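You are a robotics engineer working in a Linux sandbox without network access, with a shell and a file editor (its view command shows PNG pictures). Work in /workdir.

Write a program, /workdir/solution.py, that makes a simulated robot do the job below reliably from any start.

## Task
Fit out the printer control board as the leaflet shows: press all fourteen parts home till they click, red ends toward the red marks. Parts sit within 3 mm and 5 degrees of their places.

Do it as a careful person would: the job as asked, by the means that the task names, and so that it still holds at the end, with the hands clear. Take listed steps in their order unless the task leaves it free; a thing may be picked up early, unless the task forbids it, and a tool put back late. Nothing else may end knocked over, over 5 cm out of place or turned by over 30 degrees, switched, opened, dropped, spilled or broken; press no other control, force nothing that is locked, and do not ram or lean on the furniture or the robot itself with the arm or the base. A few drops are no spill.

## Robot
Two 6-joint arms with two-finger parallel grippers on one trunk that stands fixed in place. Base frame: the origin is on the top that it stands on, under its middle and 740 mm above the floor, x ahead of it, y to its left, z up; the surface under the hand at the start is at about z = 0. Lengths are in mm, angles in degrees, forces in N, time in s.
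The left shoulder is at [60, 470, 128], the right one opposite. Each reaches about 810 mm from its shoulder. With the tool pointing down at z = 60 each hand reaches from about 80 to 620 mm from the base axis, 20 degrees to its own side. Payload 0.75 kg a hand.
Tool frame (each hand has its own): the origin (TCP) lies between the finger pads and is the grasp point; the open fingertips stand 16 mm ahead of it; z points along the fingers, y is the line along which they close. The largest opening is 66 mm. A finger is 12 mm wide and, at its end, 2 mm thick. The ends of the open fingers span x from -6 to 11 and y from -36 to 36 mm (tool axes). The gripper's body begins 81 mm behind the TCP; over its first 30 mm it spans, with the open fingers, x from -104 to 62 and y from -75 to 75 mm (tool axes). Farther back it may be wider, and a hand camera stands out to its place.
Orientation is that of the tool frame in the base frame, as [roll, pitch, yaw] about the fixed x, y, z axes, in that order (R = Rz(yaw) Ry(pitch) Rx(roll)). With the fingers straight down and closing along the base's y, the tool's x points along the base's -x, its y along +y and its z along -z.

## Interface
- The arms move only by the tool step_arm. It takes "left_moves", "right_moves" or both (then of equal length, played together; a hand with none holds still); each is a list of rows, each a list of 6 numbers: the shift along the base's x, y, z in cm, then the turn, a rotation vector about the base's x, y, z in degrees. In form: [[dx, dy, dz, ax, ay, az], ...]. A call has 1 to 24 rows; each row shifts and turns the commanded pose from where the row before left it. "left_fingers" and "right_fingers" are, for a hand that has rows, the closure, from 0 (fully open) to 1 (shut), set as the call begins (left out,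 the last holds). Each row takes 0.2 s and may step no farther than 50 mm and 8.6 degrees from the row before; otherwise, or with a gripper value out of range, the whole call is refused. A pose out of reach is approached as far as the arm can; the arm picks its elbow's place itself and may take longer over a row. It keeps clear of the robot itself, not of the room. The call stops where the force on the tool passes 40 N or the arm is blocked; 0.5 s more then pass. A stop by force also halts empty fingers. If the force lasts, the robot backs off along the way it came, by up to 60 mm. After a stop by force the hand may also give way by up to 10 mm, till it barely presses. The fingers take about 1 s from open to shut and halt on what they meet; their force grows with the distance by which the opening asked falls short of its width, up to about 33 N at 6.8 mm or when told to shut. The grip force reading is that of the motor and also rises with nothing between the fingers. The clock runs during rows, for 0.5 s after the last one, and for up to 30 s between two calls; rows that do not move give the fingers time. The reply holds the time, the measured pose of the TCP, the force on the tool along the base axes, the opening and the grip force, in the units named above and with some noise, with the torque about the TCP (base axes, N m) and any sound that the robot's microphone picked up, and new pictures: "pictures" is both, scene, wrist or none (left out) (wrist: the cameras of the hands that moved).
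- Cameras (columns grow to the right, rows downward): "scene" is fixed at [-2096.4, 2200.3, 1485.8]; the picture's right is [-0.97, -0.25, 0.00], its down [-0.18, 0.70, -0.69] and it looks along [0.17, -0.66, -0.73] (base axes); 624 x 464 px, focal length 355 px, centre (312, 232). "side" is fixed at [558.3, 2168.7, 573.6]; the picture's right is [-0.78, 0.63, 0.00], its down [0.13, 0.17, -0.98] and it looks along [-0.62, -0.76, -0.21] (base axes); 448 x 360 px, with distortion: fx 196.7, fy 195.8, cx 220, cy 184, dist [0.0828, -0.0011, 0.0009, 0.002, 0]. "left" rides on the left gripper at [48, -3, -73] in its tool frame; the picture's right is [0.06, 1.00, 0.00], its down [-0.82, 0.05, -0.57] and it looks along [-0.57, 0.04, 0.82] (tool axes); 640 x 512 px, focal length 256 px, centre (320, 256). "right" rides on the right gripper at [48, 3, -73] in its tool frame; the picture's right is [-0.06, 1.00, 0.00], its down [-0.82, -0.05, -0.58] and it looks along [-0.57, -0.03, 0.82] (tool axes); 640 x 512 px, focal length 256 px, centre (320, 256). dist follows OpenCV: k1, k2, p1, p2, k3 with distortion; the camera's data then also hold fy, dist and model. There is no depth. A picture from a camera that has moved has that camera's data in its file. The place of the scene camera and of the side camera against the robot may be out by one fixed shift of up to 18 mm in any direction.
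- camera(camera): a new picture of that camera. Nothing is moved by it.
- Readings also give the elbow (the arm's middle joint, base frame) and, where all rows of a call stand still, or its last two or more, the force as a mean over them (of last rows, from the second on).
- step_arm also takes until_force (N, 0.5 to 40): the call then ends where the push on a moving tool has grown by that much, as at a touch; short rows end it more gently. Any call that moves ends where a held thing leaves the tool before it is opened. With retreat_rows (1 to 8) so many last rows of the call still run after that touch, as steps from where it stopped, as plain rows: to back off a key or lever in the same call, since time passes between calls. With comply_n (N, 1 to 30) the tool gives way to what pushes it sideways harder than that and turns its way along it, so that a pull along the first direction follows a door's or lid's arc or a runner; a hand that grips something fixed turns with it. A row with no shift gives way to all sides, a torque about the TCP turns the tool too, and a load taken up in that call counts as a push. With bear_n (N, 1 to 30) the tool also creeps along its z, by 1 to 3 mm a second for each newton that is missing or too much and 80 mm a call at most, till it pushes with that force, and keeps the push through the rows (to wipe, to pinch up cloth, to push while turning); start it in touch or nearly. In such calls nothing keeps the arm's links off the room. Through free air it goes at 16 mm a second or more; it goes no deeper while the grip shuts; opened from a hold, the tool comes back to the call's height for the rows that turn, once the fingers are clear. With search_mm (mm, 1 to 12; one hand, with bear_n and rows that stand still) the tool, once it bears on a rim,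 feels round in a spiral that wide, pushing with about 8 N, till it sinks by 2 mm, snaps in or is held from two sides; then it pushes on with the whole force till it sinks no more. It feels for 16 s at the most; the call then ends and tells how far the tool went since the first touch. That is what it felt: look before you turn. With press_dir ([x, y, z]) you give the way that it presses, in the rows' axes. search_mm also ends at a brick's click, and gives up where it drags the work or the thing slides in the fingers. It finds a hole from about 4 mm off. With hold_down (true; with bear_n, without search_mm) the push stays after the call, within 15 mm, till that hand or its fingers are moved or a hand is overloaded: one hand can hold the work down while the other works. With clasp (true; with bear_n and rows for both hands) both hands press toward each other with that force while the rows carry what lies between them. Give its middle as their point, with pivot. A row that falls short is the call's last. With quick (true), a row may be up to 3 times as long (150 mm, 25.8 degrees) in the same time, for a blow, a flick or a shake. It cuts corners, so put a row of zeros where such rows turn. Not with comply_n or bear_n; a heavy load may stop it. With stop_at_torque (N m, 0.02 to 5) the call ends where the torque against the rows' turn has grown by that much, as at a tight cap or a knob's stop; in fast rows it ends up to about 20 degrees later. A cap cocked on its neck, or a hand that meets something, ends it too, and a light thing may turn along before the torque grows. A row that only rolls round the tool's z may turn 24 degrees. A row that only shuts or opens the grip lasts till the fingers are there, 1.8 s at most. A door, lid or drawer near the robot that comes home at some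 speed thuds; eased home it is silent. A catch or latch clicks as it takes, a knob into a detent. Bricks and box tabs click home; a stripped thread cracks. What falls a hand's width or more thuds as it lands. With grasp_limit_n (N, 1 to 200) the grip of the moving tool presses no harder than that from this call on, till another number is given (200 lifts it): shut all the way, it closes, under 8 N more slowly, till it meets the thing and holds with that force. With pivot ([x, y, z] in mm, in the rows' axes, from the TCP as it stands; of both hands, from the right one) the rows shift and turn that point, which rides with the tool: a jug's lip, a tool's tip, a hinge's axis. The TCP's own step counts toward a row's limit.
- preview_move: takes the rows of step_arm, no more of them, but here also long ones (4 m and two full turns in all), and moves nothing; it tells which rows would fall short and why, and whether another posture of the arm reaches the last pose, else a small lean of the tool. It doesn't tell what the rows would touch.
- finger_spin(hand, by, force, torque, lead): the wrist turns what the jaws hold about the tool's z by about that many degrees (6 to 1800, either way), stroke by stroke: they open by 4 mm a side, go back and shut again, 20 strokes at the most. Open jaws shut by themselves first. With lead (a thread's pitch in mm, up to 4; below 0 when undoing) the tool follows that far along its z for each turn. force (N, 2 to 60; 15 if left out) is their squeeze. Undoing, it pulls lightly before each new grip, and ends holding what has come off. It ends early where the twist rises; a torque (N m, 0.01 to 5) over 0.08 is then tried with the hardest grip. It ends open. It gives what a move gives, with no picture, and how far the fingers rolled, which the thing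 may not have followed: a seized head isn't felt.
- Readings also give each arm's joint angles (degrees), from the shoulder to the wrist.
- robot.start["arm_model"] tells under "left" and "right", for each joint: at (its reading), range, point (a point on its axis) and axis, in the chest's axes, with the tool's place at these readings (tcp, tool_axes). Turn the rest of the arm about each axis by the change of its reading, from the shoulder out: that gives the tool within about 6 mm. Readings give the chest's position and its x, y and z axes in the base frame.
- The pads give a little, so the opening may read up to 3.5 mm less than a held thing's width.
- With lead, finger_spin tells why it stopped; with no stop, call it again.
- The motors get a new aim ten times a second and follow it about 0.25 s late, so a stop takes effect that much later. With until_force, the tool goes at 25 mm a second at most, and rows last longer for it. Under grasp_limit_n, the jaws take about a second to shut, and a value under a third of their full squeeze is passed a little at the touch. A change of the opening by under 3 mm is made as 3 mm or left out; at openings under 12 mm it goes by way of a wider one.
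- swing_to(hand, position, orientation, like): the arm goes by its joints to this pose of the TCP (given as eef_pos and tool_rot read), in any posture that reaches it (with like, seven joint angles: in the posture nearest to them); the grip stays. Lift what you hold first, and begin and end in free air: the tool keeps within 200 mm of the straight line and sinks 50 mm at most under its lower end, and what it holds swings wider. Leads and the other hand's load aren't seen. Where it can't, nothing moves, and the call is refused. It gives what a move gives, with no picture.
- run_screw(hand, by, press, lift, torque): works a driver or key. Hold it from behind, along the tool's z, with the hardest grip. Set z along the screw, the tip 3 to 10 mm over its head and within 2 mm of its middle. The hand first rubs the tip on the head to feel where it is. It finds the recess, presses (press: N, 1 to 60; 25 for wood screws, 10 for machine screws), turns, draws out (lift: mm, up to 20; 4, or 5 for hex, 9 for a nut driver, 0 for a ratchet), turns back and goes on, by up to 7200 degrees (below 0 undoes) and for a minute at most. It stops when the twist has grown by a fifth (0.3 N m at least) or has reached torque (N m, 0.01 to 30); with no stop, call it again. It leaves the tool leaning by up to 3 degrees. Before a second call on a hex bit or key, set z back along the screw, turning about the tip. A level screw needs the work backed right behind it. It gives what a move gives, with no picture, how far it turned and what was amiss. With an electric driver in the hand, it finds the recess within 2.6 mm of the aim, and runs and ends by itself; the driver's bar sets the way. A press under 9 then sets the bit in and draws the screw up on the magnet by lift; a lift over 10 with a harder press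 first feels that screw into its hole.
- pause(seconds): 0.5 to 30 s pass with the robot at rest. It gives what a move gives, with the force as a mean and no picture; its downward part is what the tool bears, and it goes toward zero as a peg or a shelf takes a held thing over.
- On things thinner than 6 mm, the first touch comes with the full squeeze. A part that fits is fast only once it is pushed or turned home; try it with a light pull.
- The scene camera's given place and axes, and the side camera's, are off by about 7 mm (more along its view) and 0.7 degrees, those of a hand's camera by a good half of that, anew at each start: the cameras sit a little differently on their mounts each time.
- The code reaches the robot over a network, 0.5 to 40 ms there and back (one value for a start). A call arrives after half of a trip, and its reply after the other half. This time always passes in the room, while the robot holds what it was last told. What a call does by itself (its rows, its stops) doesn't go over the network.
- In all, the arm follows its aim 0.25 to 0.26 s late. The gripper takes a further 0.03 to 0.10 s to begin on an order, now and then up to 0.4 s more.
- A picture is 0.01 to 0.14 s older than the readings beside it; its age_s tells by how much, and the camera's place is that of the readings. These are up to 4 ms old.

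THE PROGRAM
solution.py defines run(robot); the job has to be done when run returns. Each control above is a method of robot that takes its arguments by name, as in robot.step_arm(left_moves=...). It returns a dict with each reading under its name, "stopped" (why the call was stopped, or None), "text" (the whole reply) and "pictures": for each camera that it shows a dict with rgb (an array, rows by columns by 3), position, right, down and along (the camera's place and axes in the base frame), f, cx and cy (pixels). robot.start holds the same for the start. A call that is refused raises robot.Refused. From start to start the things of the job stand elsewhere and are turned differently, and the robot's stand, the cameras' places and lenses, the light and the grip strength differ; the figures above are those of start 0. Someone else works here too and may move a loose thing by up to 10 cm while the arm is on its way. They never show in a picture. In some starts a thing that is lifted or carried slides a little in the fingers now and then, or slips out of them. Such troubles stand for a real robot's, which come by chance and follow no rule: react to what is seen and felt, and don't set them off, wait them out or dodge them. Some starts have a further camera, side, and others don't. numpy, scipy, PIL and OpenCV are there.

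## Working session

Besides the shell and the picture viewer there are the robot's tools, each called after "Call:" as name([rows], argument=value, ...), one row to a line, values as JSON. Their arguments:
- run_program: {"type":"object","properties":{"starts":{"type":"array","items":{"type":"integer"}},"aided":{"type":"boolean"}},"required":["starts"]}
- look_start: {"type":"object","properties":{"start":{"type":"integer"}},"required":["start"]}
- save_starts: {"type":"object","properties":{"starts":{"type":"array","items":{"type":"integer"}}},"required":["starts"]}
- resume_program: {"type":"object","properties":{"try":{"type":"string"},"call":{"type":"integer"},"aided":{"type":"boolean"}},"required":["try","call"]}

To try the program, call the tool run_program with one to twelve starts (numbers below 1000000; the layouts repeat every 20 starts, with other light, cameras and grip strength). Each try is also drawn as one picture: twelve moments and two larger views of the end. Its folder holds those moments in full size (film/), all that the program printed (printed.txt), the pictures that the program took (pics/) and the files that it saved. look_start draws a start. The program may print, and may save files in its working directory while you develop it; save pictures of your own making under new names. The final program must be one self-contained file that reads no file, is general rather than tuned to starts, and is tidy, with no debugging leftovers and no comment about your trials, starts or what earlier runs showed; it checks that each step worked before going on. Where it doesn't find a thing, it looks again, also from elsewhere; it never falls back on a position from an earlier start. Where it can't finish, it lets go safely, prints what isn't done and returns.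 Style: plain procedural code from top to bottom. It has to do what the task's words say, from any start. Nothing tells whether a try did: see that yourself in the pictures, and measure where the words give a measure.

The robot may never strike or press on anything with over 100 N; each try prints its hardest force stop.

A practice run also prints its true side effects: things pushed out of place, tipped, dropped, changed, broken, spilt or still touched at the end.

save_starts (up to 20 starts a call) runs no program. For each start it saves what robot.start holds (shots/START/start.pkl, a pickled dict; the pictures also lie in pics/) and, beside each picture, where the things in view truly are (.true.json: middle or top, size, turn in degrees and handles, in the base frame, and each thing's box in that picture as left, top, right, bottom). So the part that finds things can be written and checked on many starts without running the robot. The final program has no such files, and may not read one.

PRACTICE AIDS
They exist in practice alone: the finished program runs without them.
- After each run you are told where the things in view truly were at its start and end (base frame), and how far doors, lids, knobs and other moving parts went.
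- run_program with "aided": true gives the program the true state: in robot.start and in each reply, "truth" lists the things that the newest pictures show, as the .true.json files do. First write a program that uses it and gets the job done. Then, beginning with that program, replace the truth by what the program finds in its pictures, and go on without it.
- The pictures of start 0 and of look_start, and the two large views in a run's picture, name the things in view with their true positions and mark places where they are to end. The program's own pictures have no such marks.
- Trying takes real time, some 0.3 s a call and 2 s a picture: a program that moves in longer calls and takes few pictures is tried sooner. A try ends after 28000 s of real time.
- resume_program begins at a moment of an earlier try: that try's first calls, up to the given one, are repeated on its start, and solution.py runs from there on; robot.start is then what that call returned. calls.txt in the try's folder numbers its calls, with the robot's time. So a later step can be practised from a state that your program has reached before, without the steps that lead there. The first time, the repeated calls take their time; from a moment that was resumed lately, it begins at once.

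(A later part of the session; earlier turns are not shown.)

```bash
cd /workdir && cat src/a_geo.py src/b_models.py
```

```text
import cv2
import numpy as np
from scipy.spatial import ConvexHull
from scipy.spatial.transform import Rotation

inv = np.linalg.inv
norm = np.linalg.norm


# Poses and solids. Lengths are in mm, angles in degrees; a pose is a 4 x 4 matrix.

def frame(p=(0, 0, 0), turn=(0, 0, 0)):
    """Pose from a shift and a rotation vector."""
    T = np.eye(4)
    T[:3, :3] = cv2.Rodrigues(np.radians(np.array(turn, float)))[0]
    T[:3, 3] = p
    return T


def twist(T):
    """Shift and rotation vector of a pose, as six numbers."""
    return np.r_[T[:3, 3], Rotation.from_matrix(T[:3, :3]).as_rotvec(degrees=True)]


def apply(T, points):
    return np.asarray(points, float) @ T[:3, :3].T + T[:3, 3]


def raised(T, by):
    return frame((0, 0, by)) @ T


def hull(points, paint):
    """A convex solid: its corners, its face planes and its paint."""
    points = np.array(points, float)
    return points, np.unique(ConvexHull(points).equations.round(4) + 0.0, axis=0), paint


def box(x, y, sx, sy, z0, z1, paint, bevel=0.0):
    half = np.array([sx, sy, z1 - z0]) / 2
    corners = np.array([(a, b, c) for a in (-1, 1) for b in (-1, 1) for c in (-1, 1)])
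    cuts = bevel * (1 - np.eye(3)) if bevel else np.zeros((1, 3))
    return hull(np.vstack([corners * (half - cut) for cut in cuts]) + (x, y, (z0 + z1) / 2), paint)


def drum(x, y, diameter, z0, z1, paint, sides=16):
    angles = np.arange(sides) * 2 * np.pi / sides
    return hull([(x + diameter / 2 * np.cos(a), y + diameter / 2 * np.sin(a), z) for a in angles for z in (z0, z1)], paint)


def shell(x, y, sx, sy, wall, z0, z1, paint):
    return ([box(x + a * (sx - wall) / 2, y, wall, sy, z0, z1, paint) for a in (-1, 1)]
            + [box(x, y + a * (sy - wall) / 2, sx - 2 * wall, wall, z0, z1, paint) for a in (-1, 1)])


def corners_of(solids):
    return np.vstack([solid[0] for solid in solids])


def moved(solids, T):
    return [(apply(T, points), planes @ inv(T), paint) for points, planes, paint in solids]


def loosely(T, point, shift, turn):
    """Spread of a pose in its own frame, from spreads of a shift and of a turn about one of its points along the outer axes."""
    A = np.zeros((6, 6))
    A[:3, :3] = A[3:, 3:] = T[:3, :3].T
    A[:3, 3:] = np.radians(np.cross(np.array(point, float), T[:3, :3])).T
    return A @ np.diag(np.r_[shift, turn] ** 2.0) @ A.T


# What the things look like.

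BLACK, SILVER, RED, YELLOW, GREEN, BLUE, PURPLE, LIME, ORANGE, GOLD, SOCKET, PRINT, WOOD, MAT = range(14)
PAINTS = np.array([(52, 48, 44), (195, 182, 162), (205, 50, 42), (250, 220, 55), (82, 168, 80), (58, 95, 175), (100, 48, 108),
                   (150, 165, 98), (210, 113, 48), (180, 130, 60), (75, 72, 70), (215, 205, 185), (205, 175, 115), (80, 100, 130)], 'f')


def header(count, y):
    """Two rows of pins with their plastic strips."""
    return ([box(0, s * y, 2.54 * count, 2.5, 5.6, 8.1, BLACK) for s in (-1, 1)]
            + [box((k - (count - 1) / 2) * 2.54, s * y, 0.7, 0.7, 0, 10.1, GOLD) for s in (-1, 1) for k in range(count)])


def fuse(paint):
    return dict(size=(19, 5.5, 19), key=paint, fine=[], depth=6.5, grips=[(0, 19, (0, 0, 13.5))],
                solids=[box(0, 0, 19, 5.5, 6.5, 19, paint, 0.7)] + [box(s * 4.55, 0, 5.1, 0.8, 0, 7, SILVER) for s in (-1, 1)])


# A part's frame has its origin at the pin tips, z up and x toward the red end. 'depth' is how far it goes into its
# socket; a grip is the axis that the fingers close along, the width there, and the place of the fingertips.
KINDS = {
    'display': dict(size=(46, 32, 15.7), key=LIME, fine=header(12, 14), depth=5.6, grips=[(0, 46, (0, 0, 5)), (1, 32, (0, 0, 4))], solids=[
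        box(0, 0, 46, 32, 8.1, 9.7, BLUE), box(-1.9, 0, 38.2, 23, 9.7, 15.55, BLACK), box(-1.9, 0, 35, 20.2, 15.55, 15.7, LIME),
        box(20.6, 0, 4.6, 18, 9.7, 12.3, RED)]),
    'processor': dict(size=(53, 26, 13.6), key=RED, fine=header(15, 11.5), depth=5.6, grips=[(0, 53, (-0.4, 0, 5)), (1, 26, (0, 0, 4))], solids=[
        box(0, 0, 52, 26, 8.1, 9.7, BLACK), box(6.1, 0, 18, 17.2, 9.7, 13, SILVER), box(22.3, 0, 6.9, 18, 9.7, 11.5, RED),
        box(-23.1, 0, 7.6, 8.8, 9.7, 13.6, SILVER)]),
    'driver': dict(size=(20.5, 15.5, 22.9), key=BLUE, fine=header(8, 6.35), depth=5.6, grips=[(1, 10.1, (-1, 0, 13.5)), (0, 12.7, (-1.7, 0, 16))], solids=[
        box(0, 0, 20.5, 15.5, 8.1, 9.7, PURPLE), box(-1.7, 0, 12.7, 10.1, 9.7, 11.9, BLUE), box(7.9, 0, 4.3, 9.3, 9.7, 12.4, RED),
        *[box(-1.7, 2.25 * k, 12.7, 1.1, 11.9, 22.9, BLUE) for k in range(-2, 3)]]),
    'relay': dict(size=(22, 16, 30), key=BLUE, fine=[], depth=8, grips=[(0, 22, (0, 0, 16)), (1, 16, (0, 0, 16))], solids=[
        box(0, 0, 22, 16, 8, 30, BLUE, 0.8), *[box(6 * s, 0, 0.8, 6, 0, 8, GOLD) for s in (-1, 1)]]),
    'yellow fuse': fuse(YELLOW),
    'red fuse': fuse(RED),
    'knob': dict(size=(18, 18, 16.3), key=SILVER, fine=[], depth=10, grips=[(0, 18, (0, 0, 6))], solids=[
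        drum(0, 0, 17.8, 0, 16, BLACK), drum(0, 0, 14.2, 16, 16.3, SILVER)]),
    'terminal': dict(size=(17, 14, 24.5), key=GREEN, fine=[], depth=8, grips=[(0, 17, (0, 0, 15)), (1, 14, (0, 0, 15))], solids=[
        box(0, 0, 17, 14, 8, 24, GREEN, 0.5), box(0, 0, 14.8, 7, 0, 9, GREEN, 0.5),
        *[box(5.1 * k, 4.6 * s, 2.85, 2.85, 24, 24.6 if s else 24.1, ORANGE if s else BLACK) for k in (-1, 0, 1) for s in (-1, 0, 1)]])}

# The board's frame has its origin in the middle of the printed face, x toward the drivers and y toward the fuses.
# The sockets in the leaflet's order: the kind of part, the middle of the mouth, and the part's turn.
SOCKETS = [('display', (-42, -8, 8.4), -90), ('processor', (-2, -26, 8.4), -90),
           *[('driver', (34, y, 8.4), 180) for y in (75, 37, -1, -39)],
           ('relay', (-10, 42, 10), 90), ('relay', (-42, 42, 10), 90), ('yellow fuse', (-38, 80, 8.5), 90), ('red fuse', (-4, 80, 8.5), 90),
           ('knob', (-42, -52, 20), 0), *[('terminal', (x, -84, 10), 90) for x in (40, 2, -36)]]
BOARD_HEIGHT = 20
BOARD = [box(-4.8, 0, 134, 229.6, -18, -9, WOOD), box(0, 0, 124, 208, -1.6, 0, PRINT),
         box(-42, -35, 18, 4, 0, 0.1, RED), box(-2, -56, 18, 4, 0, 0.1, RED),
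         box(-38, 80, 14, 26, 0, 0.1, YELLOW), box(-4, 80, 14, 26, 0, 0.1, RED),
         box(-38, 80, 6.8, 20.4, 0, 8.5, SOCKET), box(-4, 80, 6.8, 20.4, 0, 8.5, SOCKET),
         box(-56, -8, 5.6, 33.4, 0, 8.4, SOCKET), box(-28, -8, 5.6, 33.4, 0, 8.4, SOCKET),
         box(-13.4, -26, 5.6, 41.1, 0, 8.4, SOCKET), box(9.4, -26, 5.6, 41.1, 0, 8.4, SOCKET),
         box(-42, -52, 12, 12, 0, 7, SILVER), drum(-42, -52, 5, 7, 20, SILVER, 8),
         *[solid for y in (75, 37, -1, -39) for solid in (
             box(18, y, 4, 14, 0, 0.1, RED), drum(34, y, 5, 0, 6, SOCKET, 8),
             box(34, y - 6.35, 23.3, 5.6, 0, 8.4, SOCKET), box(34, y + 6.35, 23.3, 5.6, 0, 8.4, SOCKET))],
         *[box(x, y, 15.2, 9.6, 0, 10, SOCKET) for x in (-10, -42) for y in (36, 48)],
         *[solid for x in (40, 2, -36) for solid in shell(x, -84, 11.4, 19.4, 2.4, 0, 10, GREEN)]]
GROUND = [box(0, 30, 220, 330, -19, -18, MAT)]


def fingers(gap):
    """The fingers' four bars, in the tool's frame."""
    return [hull([(edge + slant * d + w * (width + widening * d), s * (gap / 2 + y), 16 - d) for d in (0, 54) for w in (0, 1)
                  for y in (0.105 * d, 1.44 + thickening * d)], BLACK)
            for s in (-1, 1) for edge, slant, width, widening, thickening in ((8.29, 0.194, -9.6, 0, 0.448), (-1.63, -0.379, 9, -0.011, 0.422))]


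def knuckles(gap):
    """The fingers' roots, drawn generously."""
    return ([hull([(x, s * (gap / 2 + y), z) for y in (3, 26) for x, z in ((6, -26), (17, -26), (28, -42), (28, -58), (6, -58))], BLACK) for s in (-1, 1)]
            + [box(-6, s * (gap / 2 + 14), 50, 24, -72, -34, BLACK) for s in (-1, 1)])
```

```bash
cd /workdir && cat src/c_vis.py src/d_find.py
```

```text
# Drawing the models and fitting them to pictures.

def render(bodies, lens, window, scale, up):
    """Draws (solids, pose in the camera) pairs. Gives inverse depth, face number, and each face's body, paint and shade."""
    f, cx, cy = lens
    u0, v0, u1, v1 = window
    xs = (((np.arange(round((u1 - u0) * scale)) + 0.5) / scale + u0 - cx) / f).astype('f')
    ys = (((np.arange(round((v1 - v0) * scale)) + 0.5) / scale + v0 - cy) / f).astype('f')
    near = np.zeros((len(ys), len(xs)), 'f')
    face = np.zeros(near.shape, np.int32)
    owners, paints, shades = [-1], [0], [0]
    for index, (solids, T) in enumerate(bodies):
        for points, planes, paint in solids:
            q = points @ T[:3, :3].T + T[:3, 3]
            if q[:, 2].max() < 1:
                continue
            q = q[:, :2] / np.maximum(q[:, 2:], 1e-3)
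            i0, i1 = np.searchsorted(xs, (q[:, 0].min(), q[:, 0].max()))
            j0, j1 = np.searchsorted(ys, (q[:, 1].min(), q[:, 1].max()))
            if i0 == i1 or j0 == j1:
                continue
            n = planes[:, :3] @ T[:3, :3].T
            d = planes[:, 3] - n @ T[:3, 3] + 1e-7
            front = d > 0
            if not front.any():
                continue
            k = (-n / d[:, None]).astype('f')
            w = (k[:, :1] * xs[i0:i1])[:, None, :] + (k[:, 1:2] * ys[j0:j1] + k[:, 2:])[:, :, None]
            entry = w[front].min(0)
            hit = (entry > w[~front].max(0)) & (entry > near[j0:j1, i0:i1])
            near[j0:j1, i0:i1][hit] = entry[hit]
            face[j0:j1, i0:i1][hit] = len(owners) + w[:, hit][front].argmin(0)
            owners += [index] * int(front.sum())
            paints += [paint] * int(front.sum())
            shades += list(0.62 + 0.38 * np.clip(n[front] @ up, -0.4, 1))
    return near, face, np.array(owners), np.array(paints), np.array(shades, 'f')[:, None]


def project(lens, points):
    return points[..., :2] / np.maximum(points[..., 2:], 1e-3) * lens[0] + lens[1:]


def window_of(shot, solids, T, margin):
    uv = project(shot['lens'], apply(T, corners_of(solids)))
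    size = shot['rgb'].shape[1::-1]
    return (*np.clip(uv.min(0) - margin, 0, size).astype(int), *np.clip(uv.max(0) + margin + 1, 0, size).astype(int))


def fill_in(image, known, sigma):
    """The image with its unknown pixels filled from the known ones around them."""
    known = known.astype('f')[..., None]
    total, weight = image * known, known + 0
    for s, share in ((sigma, 1e-2), (4 * sigma, 1e-4)):
        total = total + share * cv2.GaussianBlur(image * known, (0, 0), s)
        weight = weight + share * cv2.GaussianBlur(known, (0, 0), s)[..., None]
    return total / (weight + 1e-9)


def grow(mask, by):
    return cv2.dilate(mask.astype('u1'), cv2.getStructuringElement(cv2.MORPH_ELLIPSE, (2 * by + 1,) * 2)) > 0


def sample(image, uv):
    return cv2.remap(image, uv.astype('f'), None, cv2.INTER_LINEAR, borderMode=cv2.BORDER_REPLICATE)


def match_edges(shot, solids, T, others, reach, scale, own_colours=False):
    """Finds the edges of the drawn body in the picture, each along its normal."""
    window = u0, v0, u1, v1 = window_of(shot, solids, T, reach + 6)
    if min(u1 - u0, v1 - v0) < 12:
        return None
    near, face, owners, paints, shades = render([(solids, T)] + others, shot['lens'], window, scale, shot['up'])
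    colours = PAINTS[paints] * shades
    real = shot['rgb'][v0:v1, u0:u1]
    size = (u1 - u0, v1 - v0)
    small = cv2.resize(face, size, interpolation=cv2.INTER_NEAREST_EXACT)
    hidden = shot['hidden'][v0:v1, u0:u1]
    if own_colours:
        clean = cv2.morphologyEx(small.astype('f'), cv2.MORPH_GRADIENT, np.ones((3, 3))) == 0
        trust = (np.where(clean, 1, 0.15) * (small > 0) * ~hidden).ravel()
        count = np.bincount(small.ravel(), trust, len(colours))[:, None]
        total = np.stack([np.bincount(small.ravel(), trust * real[..., c].ravel(), len(colours)) for c in range(3)], 1)
        alike = (paints[:, None] == paints) & (owners[:, None] == owners)
        colours = colours * (alike @ total + 8 * colours) / (alike @ (count * colours) + 8 * colours + 1e-3)
        colours = ((total + 3 * colours) / (count + 3)).astype('f')
    drawn = cv2.resize(colours[face], size, interpolation=cv2.INTER_AREA)
    cover = cv2.resize((face > 0).astype('f'), size, interpolation=cv2.INTER_AREA)
    if cover.min() < 1:
        drawn += (1 - cover[..., None]) * fill_in(real, ~grow((cover > 0) | hidden, min(reach, 3)), 2)
    drawn = cv2.GaussianBlur(drawn, (0, 0), 0.7)
    gx, gy = cv2.Sobel(drawn, -1, 1, 0) / 8, cv2.Sobel(drawn, -1, 0, 1) / 8
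    xx, xy, yy = (gx * gx).sum(2), (gx * gy).sum(2), (gy * gy).sum(2)
    strength = np.sqrt(xx + yy)
    angle = 0.5 * np.arctan2(2 * xy, xx - yy)
    nearest = cv2.resize(cv2.dilate(near, np.ones((2 * scale + 1,) * 2)), size, interpolation=cv2.INTER_NEAREST_EXACT)
    own = cv2.resize(cv2.dilate(near * (owners[face] == 0), np.ones((2 * scale + 1,) * 2)), size, interpolation=cv2.INTER_NEAREST_EXACT)
    usable = (strength > 5) & (own > 0) & (own == nearest) & ~grow(hidden, 2)
    usable[:3] = usable[-3:] = usable[:, :3] = usable[:, -3:] = False
    v, u = np.nonzero(usable)
    if len(u) < 20:
        return None
    uv, n = np.c_[u, v].astype('f'), np.c_[np.cos(angle[v, u]), np.sin(angle[v, u])]
    ridge = np.flatnonzero(strength[v, u] >= sample(strength, np.stack([uv + n, uv - n], 1)).max(1))
    ridge = ridge[::len(ridge) // 1500 + 1]
    if len(ridge) < 12:
        return None
    u, v, uv, n = u[ridge], v[ridge], uv[ridge], n[ridge]
    along = np.c_[-n[:, 1], n[:, 0]]

    def slopes(image, half):
        line = uv[:, None] + np.arange(-half, half + 0.1, 0.5)[None, :, None] * n[:, None]
        profile = sum(sample(image, line + k * along[:, None]) for k in (-1, 0, 1)) / 3
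        return profile[:, 2:] - profile[:, :-2], profile.mean((1, 2))

    wanted, level = slopes(drawn, 2.5)
    seen, light = slopes(real, 2.5 + reach)
    seen = np.lib.stride_tricks.sliding_window_view(seen, wanted.shape[1], axis=1)
    energy = (wanted ** 2).sum((1, 2))[:, None] + 1e-3
    floor = energy * (0.3 * (light + 20) / (level + 20))[:, None] ** 2
    fit = np.einsum('nkcs,nsc->nk', seen, wanted) / np.sqrt(energy * ((seen ** 2).sum((2, 3)) + floor + 150))
    shifts = np.arange(-reach, reach + 0.1, 0.5)
    k = (fit * np.exp(-0.3 * (shifts / reach) ** 2))[:, 1:-1].argmax(1) + 1
    a, b, c = (fit[np.arange(len(k)), k + j] for j in (-1, 0, 1))
    offset = shifts[k] + 0.5 * np.clip(0.5 * (a - c) / np.minimum(a - 2 * b + c, -1e-6), -1, 1)
    weight = np.clip((b - 0.35) / 0.45, 0, 1) ** 2
    rays = np.c_[(uv + [u0 + 0.5, v0 + 0.5] - shot['lens'][1:]) / shot['lens'][0], np.ones(len(uv))]
    pull = np.c_[n, -(n * rays[:, :2]).sum(1)] * (shot['lens'][0] * own[v, u])[:, None] @ T[:3, :3]
    points = apply(inv(T), rays / own[v, u][:, None])
    return dict(J=np.c_[pull, np.radians(np.cross(points, pull))], offset=offset, weight=weight,
                drawn=drawn, real=real, inside=(own > 0) & ~hidden)


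def fit_pose(shot, solids, T, spread, reaches, others=(), scale=1, own_colours=False, prior=None):
    """Refines a body's pose in the camera. Gives the pose, the share of its edges that fit, and the information matrix."""
    prior = T if prior is None else prior
    stiff = np.diag(1 / np.array(spread, float) ** 2) if np.ndim(spread) == 1 else inv(spread)
    for reach in reaches:
        m = match_edges(shot, solids, T, list(others), reach, scale, own_colours and reach <= 3)
        if m is None:
            return prior, 0.0, np.zeros((6, 6))
        x, back = np.zeros(6), twist(inv(T) @ prior)
        for tolerance in np.array([1, 0.7, 0.5, 0.35, 0.25, 0.25]) * reach + 0.2:
            w = 0.3 * m['weight'] / (1 + ((m['offset'] - m['J'] @ x) / tolerance) ** 2) ** 2
            information = m['J'].T @ (m['J'] * w[:, None])
            x = np.linalg.solve(information + stiff, m['J'].T @ (w * m['offset']) + stiff @ back)
        T = T @ frame(x[:3], x[3:])
    return T, float(np.mean(m['weight'] * (abs(m['offset'] - m['J'] @ x) < 0.8))), information


def contrast(image, known, sigma):
    """Log colour less its local mean, and zero where unknown."""
    log, known = np.log(image + 25), known.astype('f')[..., None]
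    mean = cv2.GaussianBlur(log * known, (0, 0), sigma) / (cv2.GaussianBlur(known, (0, 0), sigma)[..., None] + 1e-4)
    return cv2.GaussianBlur((log - mean) * known, (0, 0), 0.8)


def search_pose(shot, solids, T, ground):
    """Rough pose of a large body: the shift, turn and distance at which its drawing best matches the picture."""
    height, width = shot['hidden'].shape
    size = (width // 4, height // 4)
    real = contrast(cv2.resize(shot['rgb'], size, interpolation=cv2.INTER_AREA), cv2.resize(shot['hidden'].astype('f'), size) < 0.01, 5)
    real = cv2.copyMakeBorder(real, 16, 16, 16, 16, cv2.BORDER_CONSTANT)
    found = []
    for turn in (-6, -3, 0, 3, 6):
        for lift in (-20, 0, 20):
            guess = T @ frame((0, 0, lift), (0, 0, turn))
            near, face, owners, paints, shades = render([(solids, guess), (ground, guess)], shot['lens'], (0, 0, width, height), 0.25, shot['up'])
            drawn = contrast((PAINTS[paints] * shades)[face], face > 0, 5)
            match = cv2.matchTemplate(real, drawn, cv2.TM_CCORR) / (norm(drawn) + 1e-6)
            _, score, _, at = cv2.minMaxLoc(match)
            own = owners[face] == 0
            if own.any():
                v, u = np.nonzero(own[::2, ::2])
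                uv = np.c_[u, v] * 8.0 + 2
                rays = [np.c_[(uv + s - shot['lens'][1:]) / shot['lens'][0], np.ones(len(u))] for s in (4 * (np.array(at) - 16), 0)]
                turned = np.eye(4)
                turned[:3, :3] = Rotation.align_vectors(*[r / norm(r, axis=1)[:, None] for r in rays])[0].as_matrix()
                found.append((score, turned @ guess))
    return [guess for score, guess in sorted(found, key=lambda g: -g[0])]


# Finding loose parts.

UPRIGHT, ON_FACE, ON_END = (0, 0, 0), (90, 0, 0), (0, 90, 0)
RESTS = {'display': [(UPRIGHT, 360)], 'processor': [(UPRIGHT, 360)], 'driver': [(UPRIGHT, 360)], 'knob': [(UPRIGHT, 1)],
         'relay': [(UPRIGHT, 180), (ON_FACE, 360), (ON_END, 360)], 'terminal': [(UPRIGHT, 180), (ON_FACE, 360), (ON_END, 360)],
         'yellow fuse': [(ON_FACE, 360)], 'red fuse': [(ON_FACE, 360)]}


def paint_costs():
    """For each colour, on a grid, and each paint: how unlikely that paint is to look so, with shade and glare."""
    colours = np.log(np.stack(np.meshgrid(*[np.arange(24, 276, 8, dtype='f')] * 3, indexing='ij'), -1))
    costs = np.full((32, 32, 32, GOLD + 1), 8, 'f')
    for paint in range(GOLD + 1):
        for gain in np.exp(np.arange(-1, 0.5, 0.1)):
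            for glare in (0, 10, 22, 36, 52, 70, 90, 115, 145, 180):
                seen = np.log(np.minimum(gain * PAINTS[paint] + glare * np.array([1, 0.96, 0.9]), 255) + 20).astype('f')
                cost = ((colours - seen) ** 2).sum(-1) / 0.11 ** 2 + (np.log(gain / 0.85) / 0.36) ** 2 + (glare / 14) ** 0.6
                costs[..., paint] = np.minimum(costs[..., paint], cost)
    return costs


PAINT_COSTS = paint_costs()


def middle(kind, T):
    return apply(T, (0, 0, KINDS[kind]['size'][2] / 2))


def resting(kind, rest, place, yaw):
    """Pose of a part that rests this way with the middle of its footprint at this place."""
    size = np.array(KINDS[kind]['size'])
    T = frame(turn=rest) @ frame((0, 0, -size[2] / 2))
    return frame(place, (0, 0, yaw)) @ raised(T, abs(T[2, :3]) @ size / 2)


def evidence(shot, span):
    """For each paint, how much better it explains each pixel than the surroundings of that span in pixels do."""
    image = cv2.GaussianBlur(shot['rgb'], (0, 0), 0.6)
    size = image.shape[1::-1]
    small = cv2.resize(image, None, fx=0.25, fy=0.25, interpolation=cv2.INTER_AREA)
    known = cv2.resize(shot['hidden'].astype('f'), small.shape[1::-1], interpolation=cv2.INTER_AREA) == 0
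    small = np.where(known[..., None], small, fill_in(small, known, 3)).astype('u1')
    plain = cv2.resize(cv2.medianBlur(small, int(span / 8) * 2 + 1), size)
    change = np.log((image + 20) / (plain.astype('f') + 20))
    light = change.mean(2)
    tint = ((change - light[..., None]) ** 2).sum(2)
    strange = np.minimum(tint / 0.07 ** 2 + (light / np.where(light > 0, 0.12, 0.2)) ** 2, 10)
    cells = np.clip(image / 8, 0, 31).astype(int)
    return (strange[..., None] - PAINT_COSTS[cells[..., 0], cells[..., 1], cells[..., 2]]).astype('f') * ~shot['hidden'][..., None]


def ground_point(shot, uv, height):
    ray = shot['pose'][:3, :3] @ np.r_[(np.array(uv) - shot['lens'][1:]) / shot['lens'][0], 1]
    return shot['pose'][:3, 3] + ray * (height - shot['pose'][2, 3]) / min(ray[2], -0.05)


def overlap(shot, maps, kind, T, reach):
    """Slides the drawn part over the evidence. Gives the best sum in square mm, its mean, and the pose shifted level to there."""
    solids, C = KINDS[kind]['solids'], inv(shot['pose'])
    centre = apply(C, middle(kind, T))
    pixels = shot['lens'][0] / centre[2]
    scale = 1 if pixels < 1.6 else 0.5
    u0, v0, u1, v1 = window_of(shot, solids, C @ T, 1)
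    u0, v0, u1, v1 = u0 // 2 * 2, v0 // 2 * 2, u1 // 2 * 2, v1 // 2 * 2
    if min(u1 - u0, v1 - v0) < 6:
        return -1e9, 0, T
    near, face, owners, paints, shades = render([(solids, C @ T)], shot['lens'], (u0, v0, u1, v1), scale, shot['up'])
    slide = min(int(reach * pixels * scale) + 1, 40)
    patch = maps[scale][int(v0 * scale) + 40 - slide:int(v1 * scale) + 40 + slide, int(u0 * scale) + 40 - slide:int(u1 * scale) + 40 + slide]
    drawn = np.where(face > 0, paints[face], -1)
    total = sum(cv2.matchTemplate(np.ascontiguousarray(patch[..., paint]), (drawn == paint).astype('f'), cv2.TM_CCORR) for paint in set(paints[1:]))
    _, best, _, at = cv2.minMaxLoc(total + np.zeros((2 * slide + 1,) * 2, 'f'))
    place = ground_point(shot, project(shot['lens'], centre) + (np.array(at) - slide) / scale, middle(kind, T)[2])
    return best / (pixels * scale) ** 2, best / max((face > 0).sum(), 1), frame(place - middle(kind, T)) @ T


def find_parts(shot, kinds, floor, wanted):
    """Parts of these kinds in a picture, at places that pass the test 'wanted', the best supported first."""
    height = shot['pose'][2, 3] - floor
    pixels = shot['lens'][0] / height
    full = evidence(shot, 75 * pixels)
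    half = full[::2, ::2] / 4 + full[1::2, ::2] / 4 + full[::2, 1::2] / 4 + full[1::2, 1::2] / 4
    maps = {scale: np.pad(m, ((40, 40), (40, 40), (0, 0))) for scale, m in ((1, full), (0.5, half))}
    found = []
    for kind in kinds:
        key = KINDS[kind]['key']
        spot = corners_of([s for s in KINDS[kind]['solids'] if s[2] == key]).mean(0)
        blobs = cv2.GaussianBlur(np.maximum(full[..., key], 0), (0, 0), (1.5 if kind == 'processor' else 3.5) * pixels)
        peaks = (blobs == cv2.dilate(blobs, np.ones((int(16 * pixels),) * 2))) & (blobs > 1.5)
        for v, u in sorted(zip(*np.nonzero(peaks)), key=lambda at: -blobs[at])[:14]:
            if not wanted(ground_point(shot, (u, v), floor + 10)):
                continue
            tried = []
            for rest, period in RESTS[kind]:
                for yaw in range(0, period, 20):
                    T = resting(kind, rest, (0, 0, floor), yaw)
                    T = frame(ground_point(shot, (u, v), apply(T, spot)[2]) - apply(T, spot)) @ T
                    tried.append(overlap(shot, maps, kind, T, 7))
            score, mean, T = max(tried, key=lambda t: t[0])
            if mean < 0.5:
                continue
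            for turn in (8, -8, 4, -4):
                about = frame(middle(kind, T))
                score, mean, T = max((score, mean, T), overlap(shot, maps, kind, about @ frame(turn=(0, 0, turn)) @ inv(about) @ T, 2), key=lambda t: t[0])
            found.append(dict(kind=kind, pose=T, score=score, mean=mean))
    return without_doubles(found)


def without_doubles(found):
    kept = []
    for part in sorted(found, key=lambda p: -p['score']):
        if not any(covers(other, part) for other in kept):
            kept.append(part)
    return kept


def covers(part, other):
    """Whether the other's middle lies in or close to this part."""
    size = np.array(KINDS[part['kind']]['size'])
    at = middle(other['kind'], other['pose'])
    at[2] = middle(part['kind'], part['pose'])[2]
    return (abs(apply(inv(part['pose']), at) - (0, 0, size[2] / 2)) < size / 2 + 4).all()
```

```bash
cd /workdir && cat src/e_arm.py src/f_space.py
```

```text
# Moving an arm.

SIDE = dict(left=1, right=-1)
TOOL = np.array([[0, 0, 1.0], [0, 1, 0], [-1, 0, 0]])
UPPER, OFFSET, FORE, HAND = 300.0, 60.0, 300.0, 199.7
SLACK = np.array([0.12, 1.2, 0.55, 0.2, 0.3, 0.12])
DROOP = np.array([0, 0.05, -0.8, 0, 0.3, 0])
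SAG = np.array([0, 0, 0, 0.35, 0.35, 0])


def spin(axis, degrees):
    c, s = np.cos(np.radians(degrees)), np.sin(np.radians(degrees))
    R = np.eye(3)
    a, b = (axis + 1) % 3, (axis + 2) % 3
    R[a, a], R[a, b], R[b, a], R[b, b] = c, -s, s, c
    return R


def linkage(hand, q):
    """Joint places, joint axes and the tool's pose at these joint angles."""
    place, R = np.array([60, 470 * SIDE[hand], 128.0]), np.eye(3)
    places, axes = [], []
    for axis, angle, link in zip((2, 1, 1, 0, 1, 0), q - [0, 0, 90, 0, 0, 0],
                                 ((0, 0, 0), (OFFSET, 0, UPPER), (FORE, 0, 0), (0, 0, 0), (0, 0, 0), (HAND, 0, 0))):
        places.append(place)
        axes.append(R[:, axis])
        R = R @ spin(axis, angle)
        place = place + R @ link
    T = np.eye(4)
    T[:3, :3], T[:3, 3] = R @ TOOL, place
    return np.array(places), np.array(axes), T


def forward(hand, q):
    return linkage(hand, q)[2]


def jacobian(hand, q):
    """The tool's shift and turn for a degree of each joint."""
    places, axes, T = linkage(hand, q)
    return np.vstack([np.radians(np.cross(axes, T[:3, 3] - places)).T, axes.T])


def backward(hand, T):
    """Joint angles for a tool pose; out of reach, the elbow comes out straight."""
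    F = T[:3, :3] @ TOOL.T
    wrist = T[:3, 3] - HAND * F[:, 0] - [60, 470 * SIDE[hand], 128]
    upper, crank = np.hypot(OFFSET, UPPER), np.arctan2(OFFSET, UPPER)
    bend = np.arccos(np.clip((wrist @ wrist - upper ** 2 - FORE ** 2) / (2 * upper * FORE), -1, 1))
    lean = np.arctan2(np.hypot(*wrist[:2]), wrist[2]) - np.arctan2(FORE * np.sin(bend), upper + FORE * np.cos(bend))
    q = np.degrees([np.arctan2(wrist[1], wrist[0]), lean - crank, bend + crank])
    W = (spin(2, q[0]) @ spin(1, q[1] + q[2] - 90)).T @ F
    return np.r_[q, np.degrees([np.arctan2(W[1, 0], -W[2, 0]), np.arccos(np.clip(W[0, 0], -1, 1)), np.arctan2(W[0, 1], W[0, 2])])]


def weights(hand, q):
    """Torque of the arm's own weight on each joint, in N m."""
    places, axes, T = linkage(hand, q)
    masses = ((1, 0.8, (places[1] + places[2]) / 2), (2, 0.75, (places[2] + places[3]) / 2 + 30 * axes[3]), (5, 0.85, places[4] + 90 * axes[5]))
    return sum(mass * 9.81e-3 * (np.arange(6) <= last) * ((at - places)[:, 0] * axes[:, 1] - (at - places)[:, 1] * axes[:, 0])
               for last, mass, at in masses)


def true_pose(arm, q=None):
    q = arm['q'] if q is None else q
    return forward(arm['hand'], q + arm['zero'] + arm['sag'] * weights(arm['hand'], q)) @ arm['tool']


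def readings_for(arm, T):
    q = backward(arm['hand'], T @ inv(arm['tool'])) - arm['zero']
    return q - arm['sag'] * weights(arm['hand'], q)


def take_readings(arm, reply):
    hand = arm['hand']
    T = frame(reply[hand + '_eef_pos'])
    T[:3, :3] = Rotation.from_euler('xyz', reply[hand + '_tool_rot'], degrees=True).as_matrix()
    arm.update(q=backward(hand, T), read=T, gap=reply[hand + '_finger_gap'], force=np.array(reply[hand + '_ft_force']), reply=reply)


def rows_through(arm, aims, step):
    """Rows that take the commanded pose through these joint angles."""
    rows, last = [], forward(arm['hand'], arm['aim'])
    for aim in aims:
        T = forward(arm['hand'], aim)
        row = np.r_[(T[:3, 3] - last[:3, 3]) / 10, twist(T @ inv(last))[3:]]
        count = int(max(norm(row[:3]) * 10 / step, norm(row[3:]) / 8)) + 1
        rows += [(row / count).tolist()] * count
        last = T
    return rows


def play(arm, rows, picture=False, **options):
    hand = arm['hand']
    for first in range(0, len(rows), 24):
        reply = arm['robot'].step_arm(**{hand + '_moves': rows[first:first + 24]}, **options,
                                      pictures='wrist' if picture and first + 24 >= len(rows) else 'none')
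        for each in arm['both']:
            take_readings(each, reply)
            if reply['stopped']:
                each['aim'] = each['q']
        if reply['stopped']:
            break
    return reply


def drive(arm, path, picture=False, rest=1, **options):
    """Follows joint readings, aiming past each joint's friction in the way it turns."""
    side = np.clip((arm['aim'] - arm['q'] - DROOP) / SLACK, -1, 1)
    aims, last, run = [], arm['q'], np.zeros(6)
    for q in path:
        side = np.clip(side + (q - last) / 0.04, -1, 1)
        run = np.clip(run + q - last, -0.5, 0.5)
        aims.append(q + DROOP + SLACK * side)
        last = q
    reply = play(arm, rows_through(arm, aims, 48) + [[0.0] * 6] * rest, picture, **options)
    if reply['stopped']:
        return False
    side = np.where(abs(run) > 0.4, side, np.clip((aims[-1] - arm['q'] - DROOP) / SLACK, -1, 1))
    arm['aim'] = arm['q'] + DROOP + SLACK * side
    return True


def line(arm, start, end, step):
    """Joint readings along a straight way between two true poses."""
    turn = twist(end @ inv(start))[3:]
    count = int(max(norm(end[:3, 3] - start[:3, 3]) / step, norm(turn) / 6)) + 1
    path = []
    for share in np.arange(1, count + 1) / count:
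        T = frame(turn=share * turn) @ start
        T[:3, 3] = start[:3, 3] + share * (end[:3, 3] - start[:3, 3])
        path.append(readings_for(arm, T))
    return path


def arc(arm, start, end):
    """Joint readings evenly spaced between two sets of them."""
    count = int(np.max(abs(end - start) / [3, 3, 4, 6, 6, 7])) + 1
    return [start + (end - start) * k / count for k in range(1, count + 1)]


def settle(arm, T, within, tries=6, point=(0, 0, 16)):
    """Corrects the pose in small steps, mostly by the wrist, till a point of the tool is that close, across and in height."""
    for _ in range(tries):
        now = true_pose(arm)
        miss = np.r_[apply(T, point) - apply(now, point), twist(T @ inv(now))[3:]]
        if norm(miss[:2]) < within[0] and abs(miss[2]) < within[1] and norm(miss[3:]) < 1.2:
            return True
        J = jacobian(arm['hand'], arm['q'])
        J[:3] += np.radians(np.cross(J[3:].T, now[:3, :3] @ point)).T
        scale = np.array([1 / within[0], 1 / within[0], 1 / within[1], 0.6, 0.6, 0.6])
        best = None
        for free in ((3, 4, 5), (0, 4, 5), (0, 1, 4, 5), (0, 1, 3, 4, 5), (0, 1, 2, 3, 4, 5)):
            A = (J * scale[:, None])[:, free]
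            step = np.linalg.lstsq(A, miss * scale, rcond=None)[0]
            cost = norm(A @ step - miss * scale) + 0.5 * (1 in free) + 0.3 * (2 in free) + 0.1 * (0 in free)
            if best is None or cost < best[0]:
                best = cost, np.bincount(free, step, 6)
        if not drive(arm, [arm['q'] + best[1]]):
            return False
    return False


# Keeping clear of things.

TIP = np.array([3.3, 0, 16])


def lattice(low, high, step):
    """Points on the faces of a box."""
    axes = [np.linspace(a, b, int((b - a) / step) + 2) for a, b in zip(low, high)]
    points = np.stack(np.meshgrid(*axes), -1).reshape(-1, 3)
    return points[((points == low) | (points == high)).any(1)]


BODY = np.vstack([lattice((-28, -75, -100), (16, 75, -70), 16), lattice((-105, -22, -128), (-60, 22, -78), 16),
                  lattice((38, -7, -92), (62, 7, -68), 13), lattice((-35, -35, -235), (35, 35, -110), 36)])
FINGER = np.array([(x, y, 16 - d) for d in (0, 3, 6, 10, 14, 19, 25, 32, 40, 50, 60)
                   for x in np.linspace(-1.6 - 0.38 * d, 8.3 + 0.194 * d + 7 * (d > 55), 4) for y in (0.105 * d, min(1.5 + 0.44 * d, 24))])


def finger_points(gap):
    return np.vstack([(FINGER + (0, gap / 2, 0)) * (1, s, 1) for s in (-1, 1)])


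def bounds(solids, T):
    """The boxes round some solids, each as the inverse of its middle's pose and its half sizes."""
    return [(inv(T @ frame((s[0].min(0) + s[0].max(0)) / 2)), np.ptp(s[0], axis=0) / 2) for s in solids]


def part_bounds(kind, T):
    size = np.array(KINDS[kind]['size'])
    return [(inv(T @ frame((0, 0, size[2] / 2))), size / 2)]


def obstacles(job, but=None):
    """Boxes round the board, the parts and the mast."""
    boxes = bounds([s for s in BOARD if np.ptp(s[0][:, 2]) > 1], job['board'])
    boxes += bounds([box(0, 0, 100, 100, 0, 80, BLACK), box(-40, 0, 130, 50, 80, 400, BLACK)], np.eye(4))
    for kind, T in job['seated'].values():
        boxes += part_bounds(kind, job['board'] @ T)
    for part in job['loose']:
        if part is not but:
            boxes += part_bounds(part['kind'], part['pose'])
    return np.array([b[0] for b in boxes]), np.array([b[1] for b in boxes])


def floor_of(job):
    return job['board'][2, 3] - BOARD_HEIGHT


def distances(boxes, points):
    """How far each point is from the nearest box."""
    poses, halves = boxes
    low, high = points.min(0), points.max(0)
    centres = -np.einsum('bji,bj->bi', poses[:, :3, :3], poses[:, :3, 3])
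    near = norm(centres - np.clip(centres, low, high), axis=1) < norm(halves, axis=1) + 30
    if not near.any():
        return np.full(len(points), 30.0)
    beyond = abs(points @ poses[near, :3, :3].transpose(0, 2, 1) + poses[near, None, :3, 3]) - halves[near, None]
    return np.minimum((norm(np.maximum(beyond, 0), axis=2) + np.minimum(beyond.max(2), 0)).min(0), 30)


def from_leaflet(job, points):
    """How far each point is in front of the plane that the leaflet leans in."""
    x, y, z = apply(inv(job['board']), points).T
    return 0.81 * (job['leaflet'] - x) + 0.59 * (z + BOARD_HEIGHT)


def room(job, boxes, T, gap):
    """The least room round the fingers, and round the rest of the hand."""
    tips, body = apply(T, finger_points(gap)), apply(T, BODY)
    body_room = min(distances(boxes, body).min(), from_leaflet(job, body).min(), body[:, 2].min() - floor_of(job) - 3)
    low = body[body[:, 2] < floor_of(job) + 40]
    if len(low):
        body_room = min(body_room, np.maximum(on_map(job['free'], low), low[:, 2] - floor_of(job) - 25).min())
    return distances(boxes, tips).min(), body_room


def strain(q):
    """Grows as a joint nears the end of its range; over 1 the pose is not to be used."""
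    return max((50 - q[2]) / 22, (q[1] - 55) / 11, (q[4] - 105) / 15, (25 - q[4]) / 15, (abs(q[5]) - 150) / 16, (abs(q[3]) - 120) / 40,
               (q[2] - 150) / 15, (abs(q[0]) - 100) / 20, 0)


def drawn_in(arm, T):
    """The pose, shifted toward the shoulder as far as the arm's reach asks."""
    wrist = T[:3, 3] - HAND * T[:3, 2] - [60, 470 * SIDE[arm['hand']], 128]
    over = 1 - np.sqrt(max(590 ** 2 - wrist[2] ** 2, 1)) / norm(wrist[:2])
    return frame((*(-max(over, 0) * wrist[:2]), 0)) @ T


def travel(job, arm, T, picture=False, **options):
    """Takes the hand up, across and down to a pose, above everything on the table."""
    boxes, now = obstacles(job), true_pose(arm)
    outline = np.vstack([finger_points(66), BODY])
    best = None
    for height in (85, 115, 150, 200):
        a, b = (drawn_in(arm, raised(P, max(0, floor_of(job) + height - apply(P, outline)[:, 2].min()))) for P in (now, T))
        across = arc(arm, readings_for(arm, a), readings_for(arm, b))
        points = np.vstack([apply(true_pose(arm, q), outline[::3]) for q in across])
        margin = min(distances(boxes, points[points[:, 0] < 120]).min() if points[:, 0].min() < 120 else 30,
                     from_leaflet(job, points).min(), points[:, 2].min() - floor_of(job) - 55)
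        if best is None or margin > best[0] + 2:
            best = margin, line(arm, now, a, 14) + across + line(arm, b, T, 14)
        if margin > 20:
            break
    return drive(arm, best[1], picture, 3 if picture else 1, **options)


def downward(place, yaw, tilt=0, roll=0):
    """A tool pose with its fingers down and its fingertips at a place."""
    return frame(place, (0, 0, yaw)) @ frame(turn=(0, 180 + tilt, 0)) @ frame(turn=(roll, 0, 0)) @ frame(-TIP)


def park(job, arm):
    home = downward((215, 400 * SIDE[arm['hand']], 220), 0)
    if norm(true_pose(arm)[:3, 3] - home[:3, 3]) > 60:
        travel(job, arm, home)


def take_turn(job, arm):
    """Gets the other arm out of this one's way."""
    for other in arm['both']:
        if other is not arm:
            park(job, other)


# A map of the table, in cells.

CELL, MAP_CORNER, MAP_SHAPE = 2.0, np.array([-100.0, -600.0]), (400, 600)
MAP_PLACES = np.moveaxis(np.indices(MAP_SHAPE), 0, -1) * CELL + MAP_CORNER


def on_map(table, points):
    cells = np.clip(np.round((points[..., :2] - MAP_CORNER) / CELL), 0, np.array(MAP_SHAPE) - 1).astype(int)
    return table[cells[..., 0], cells[..., 1]]
```

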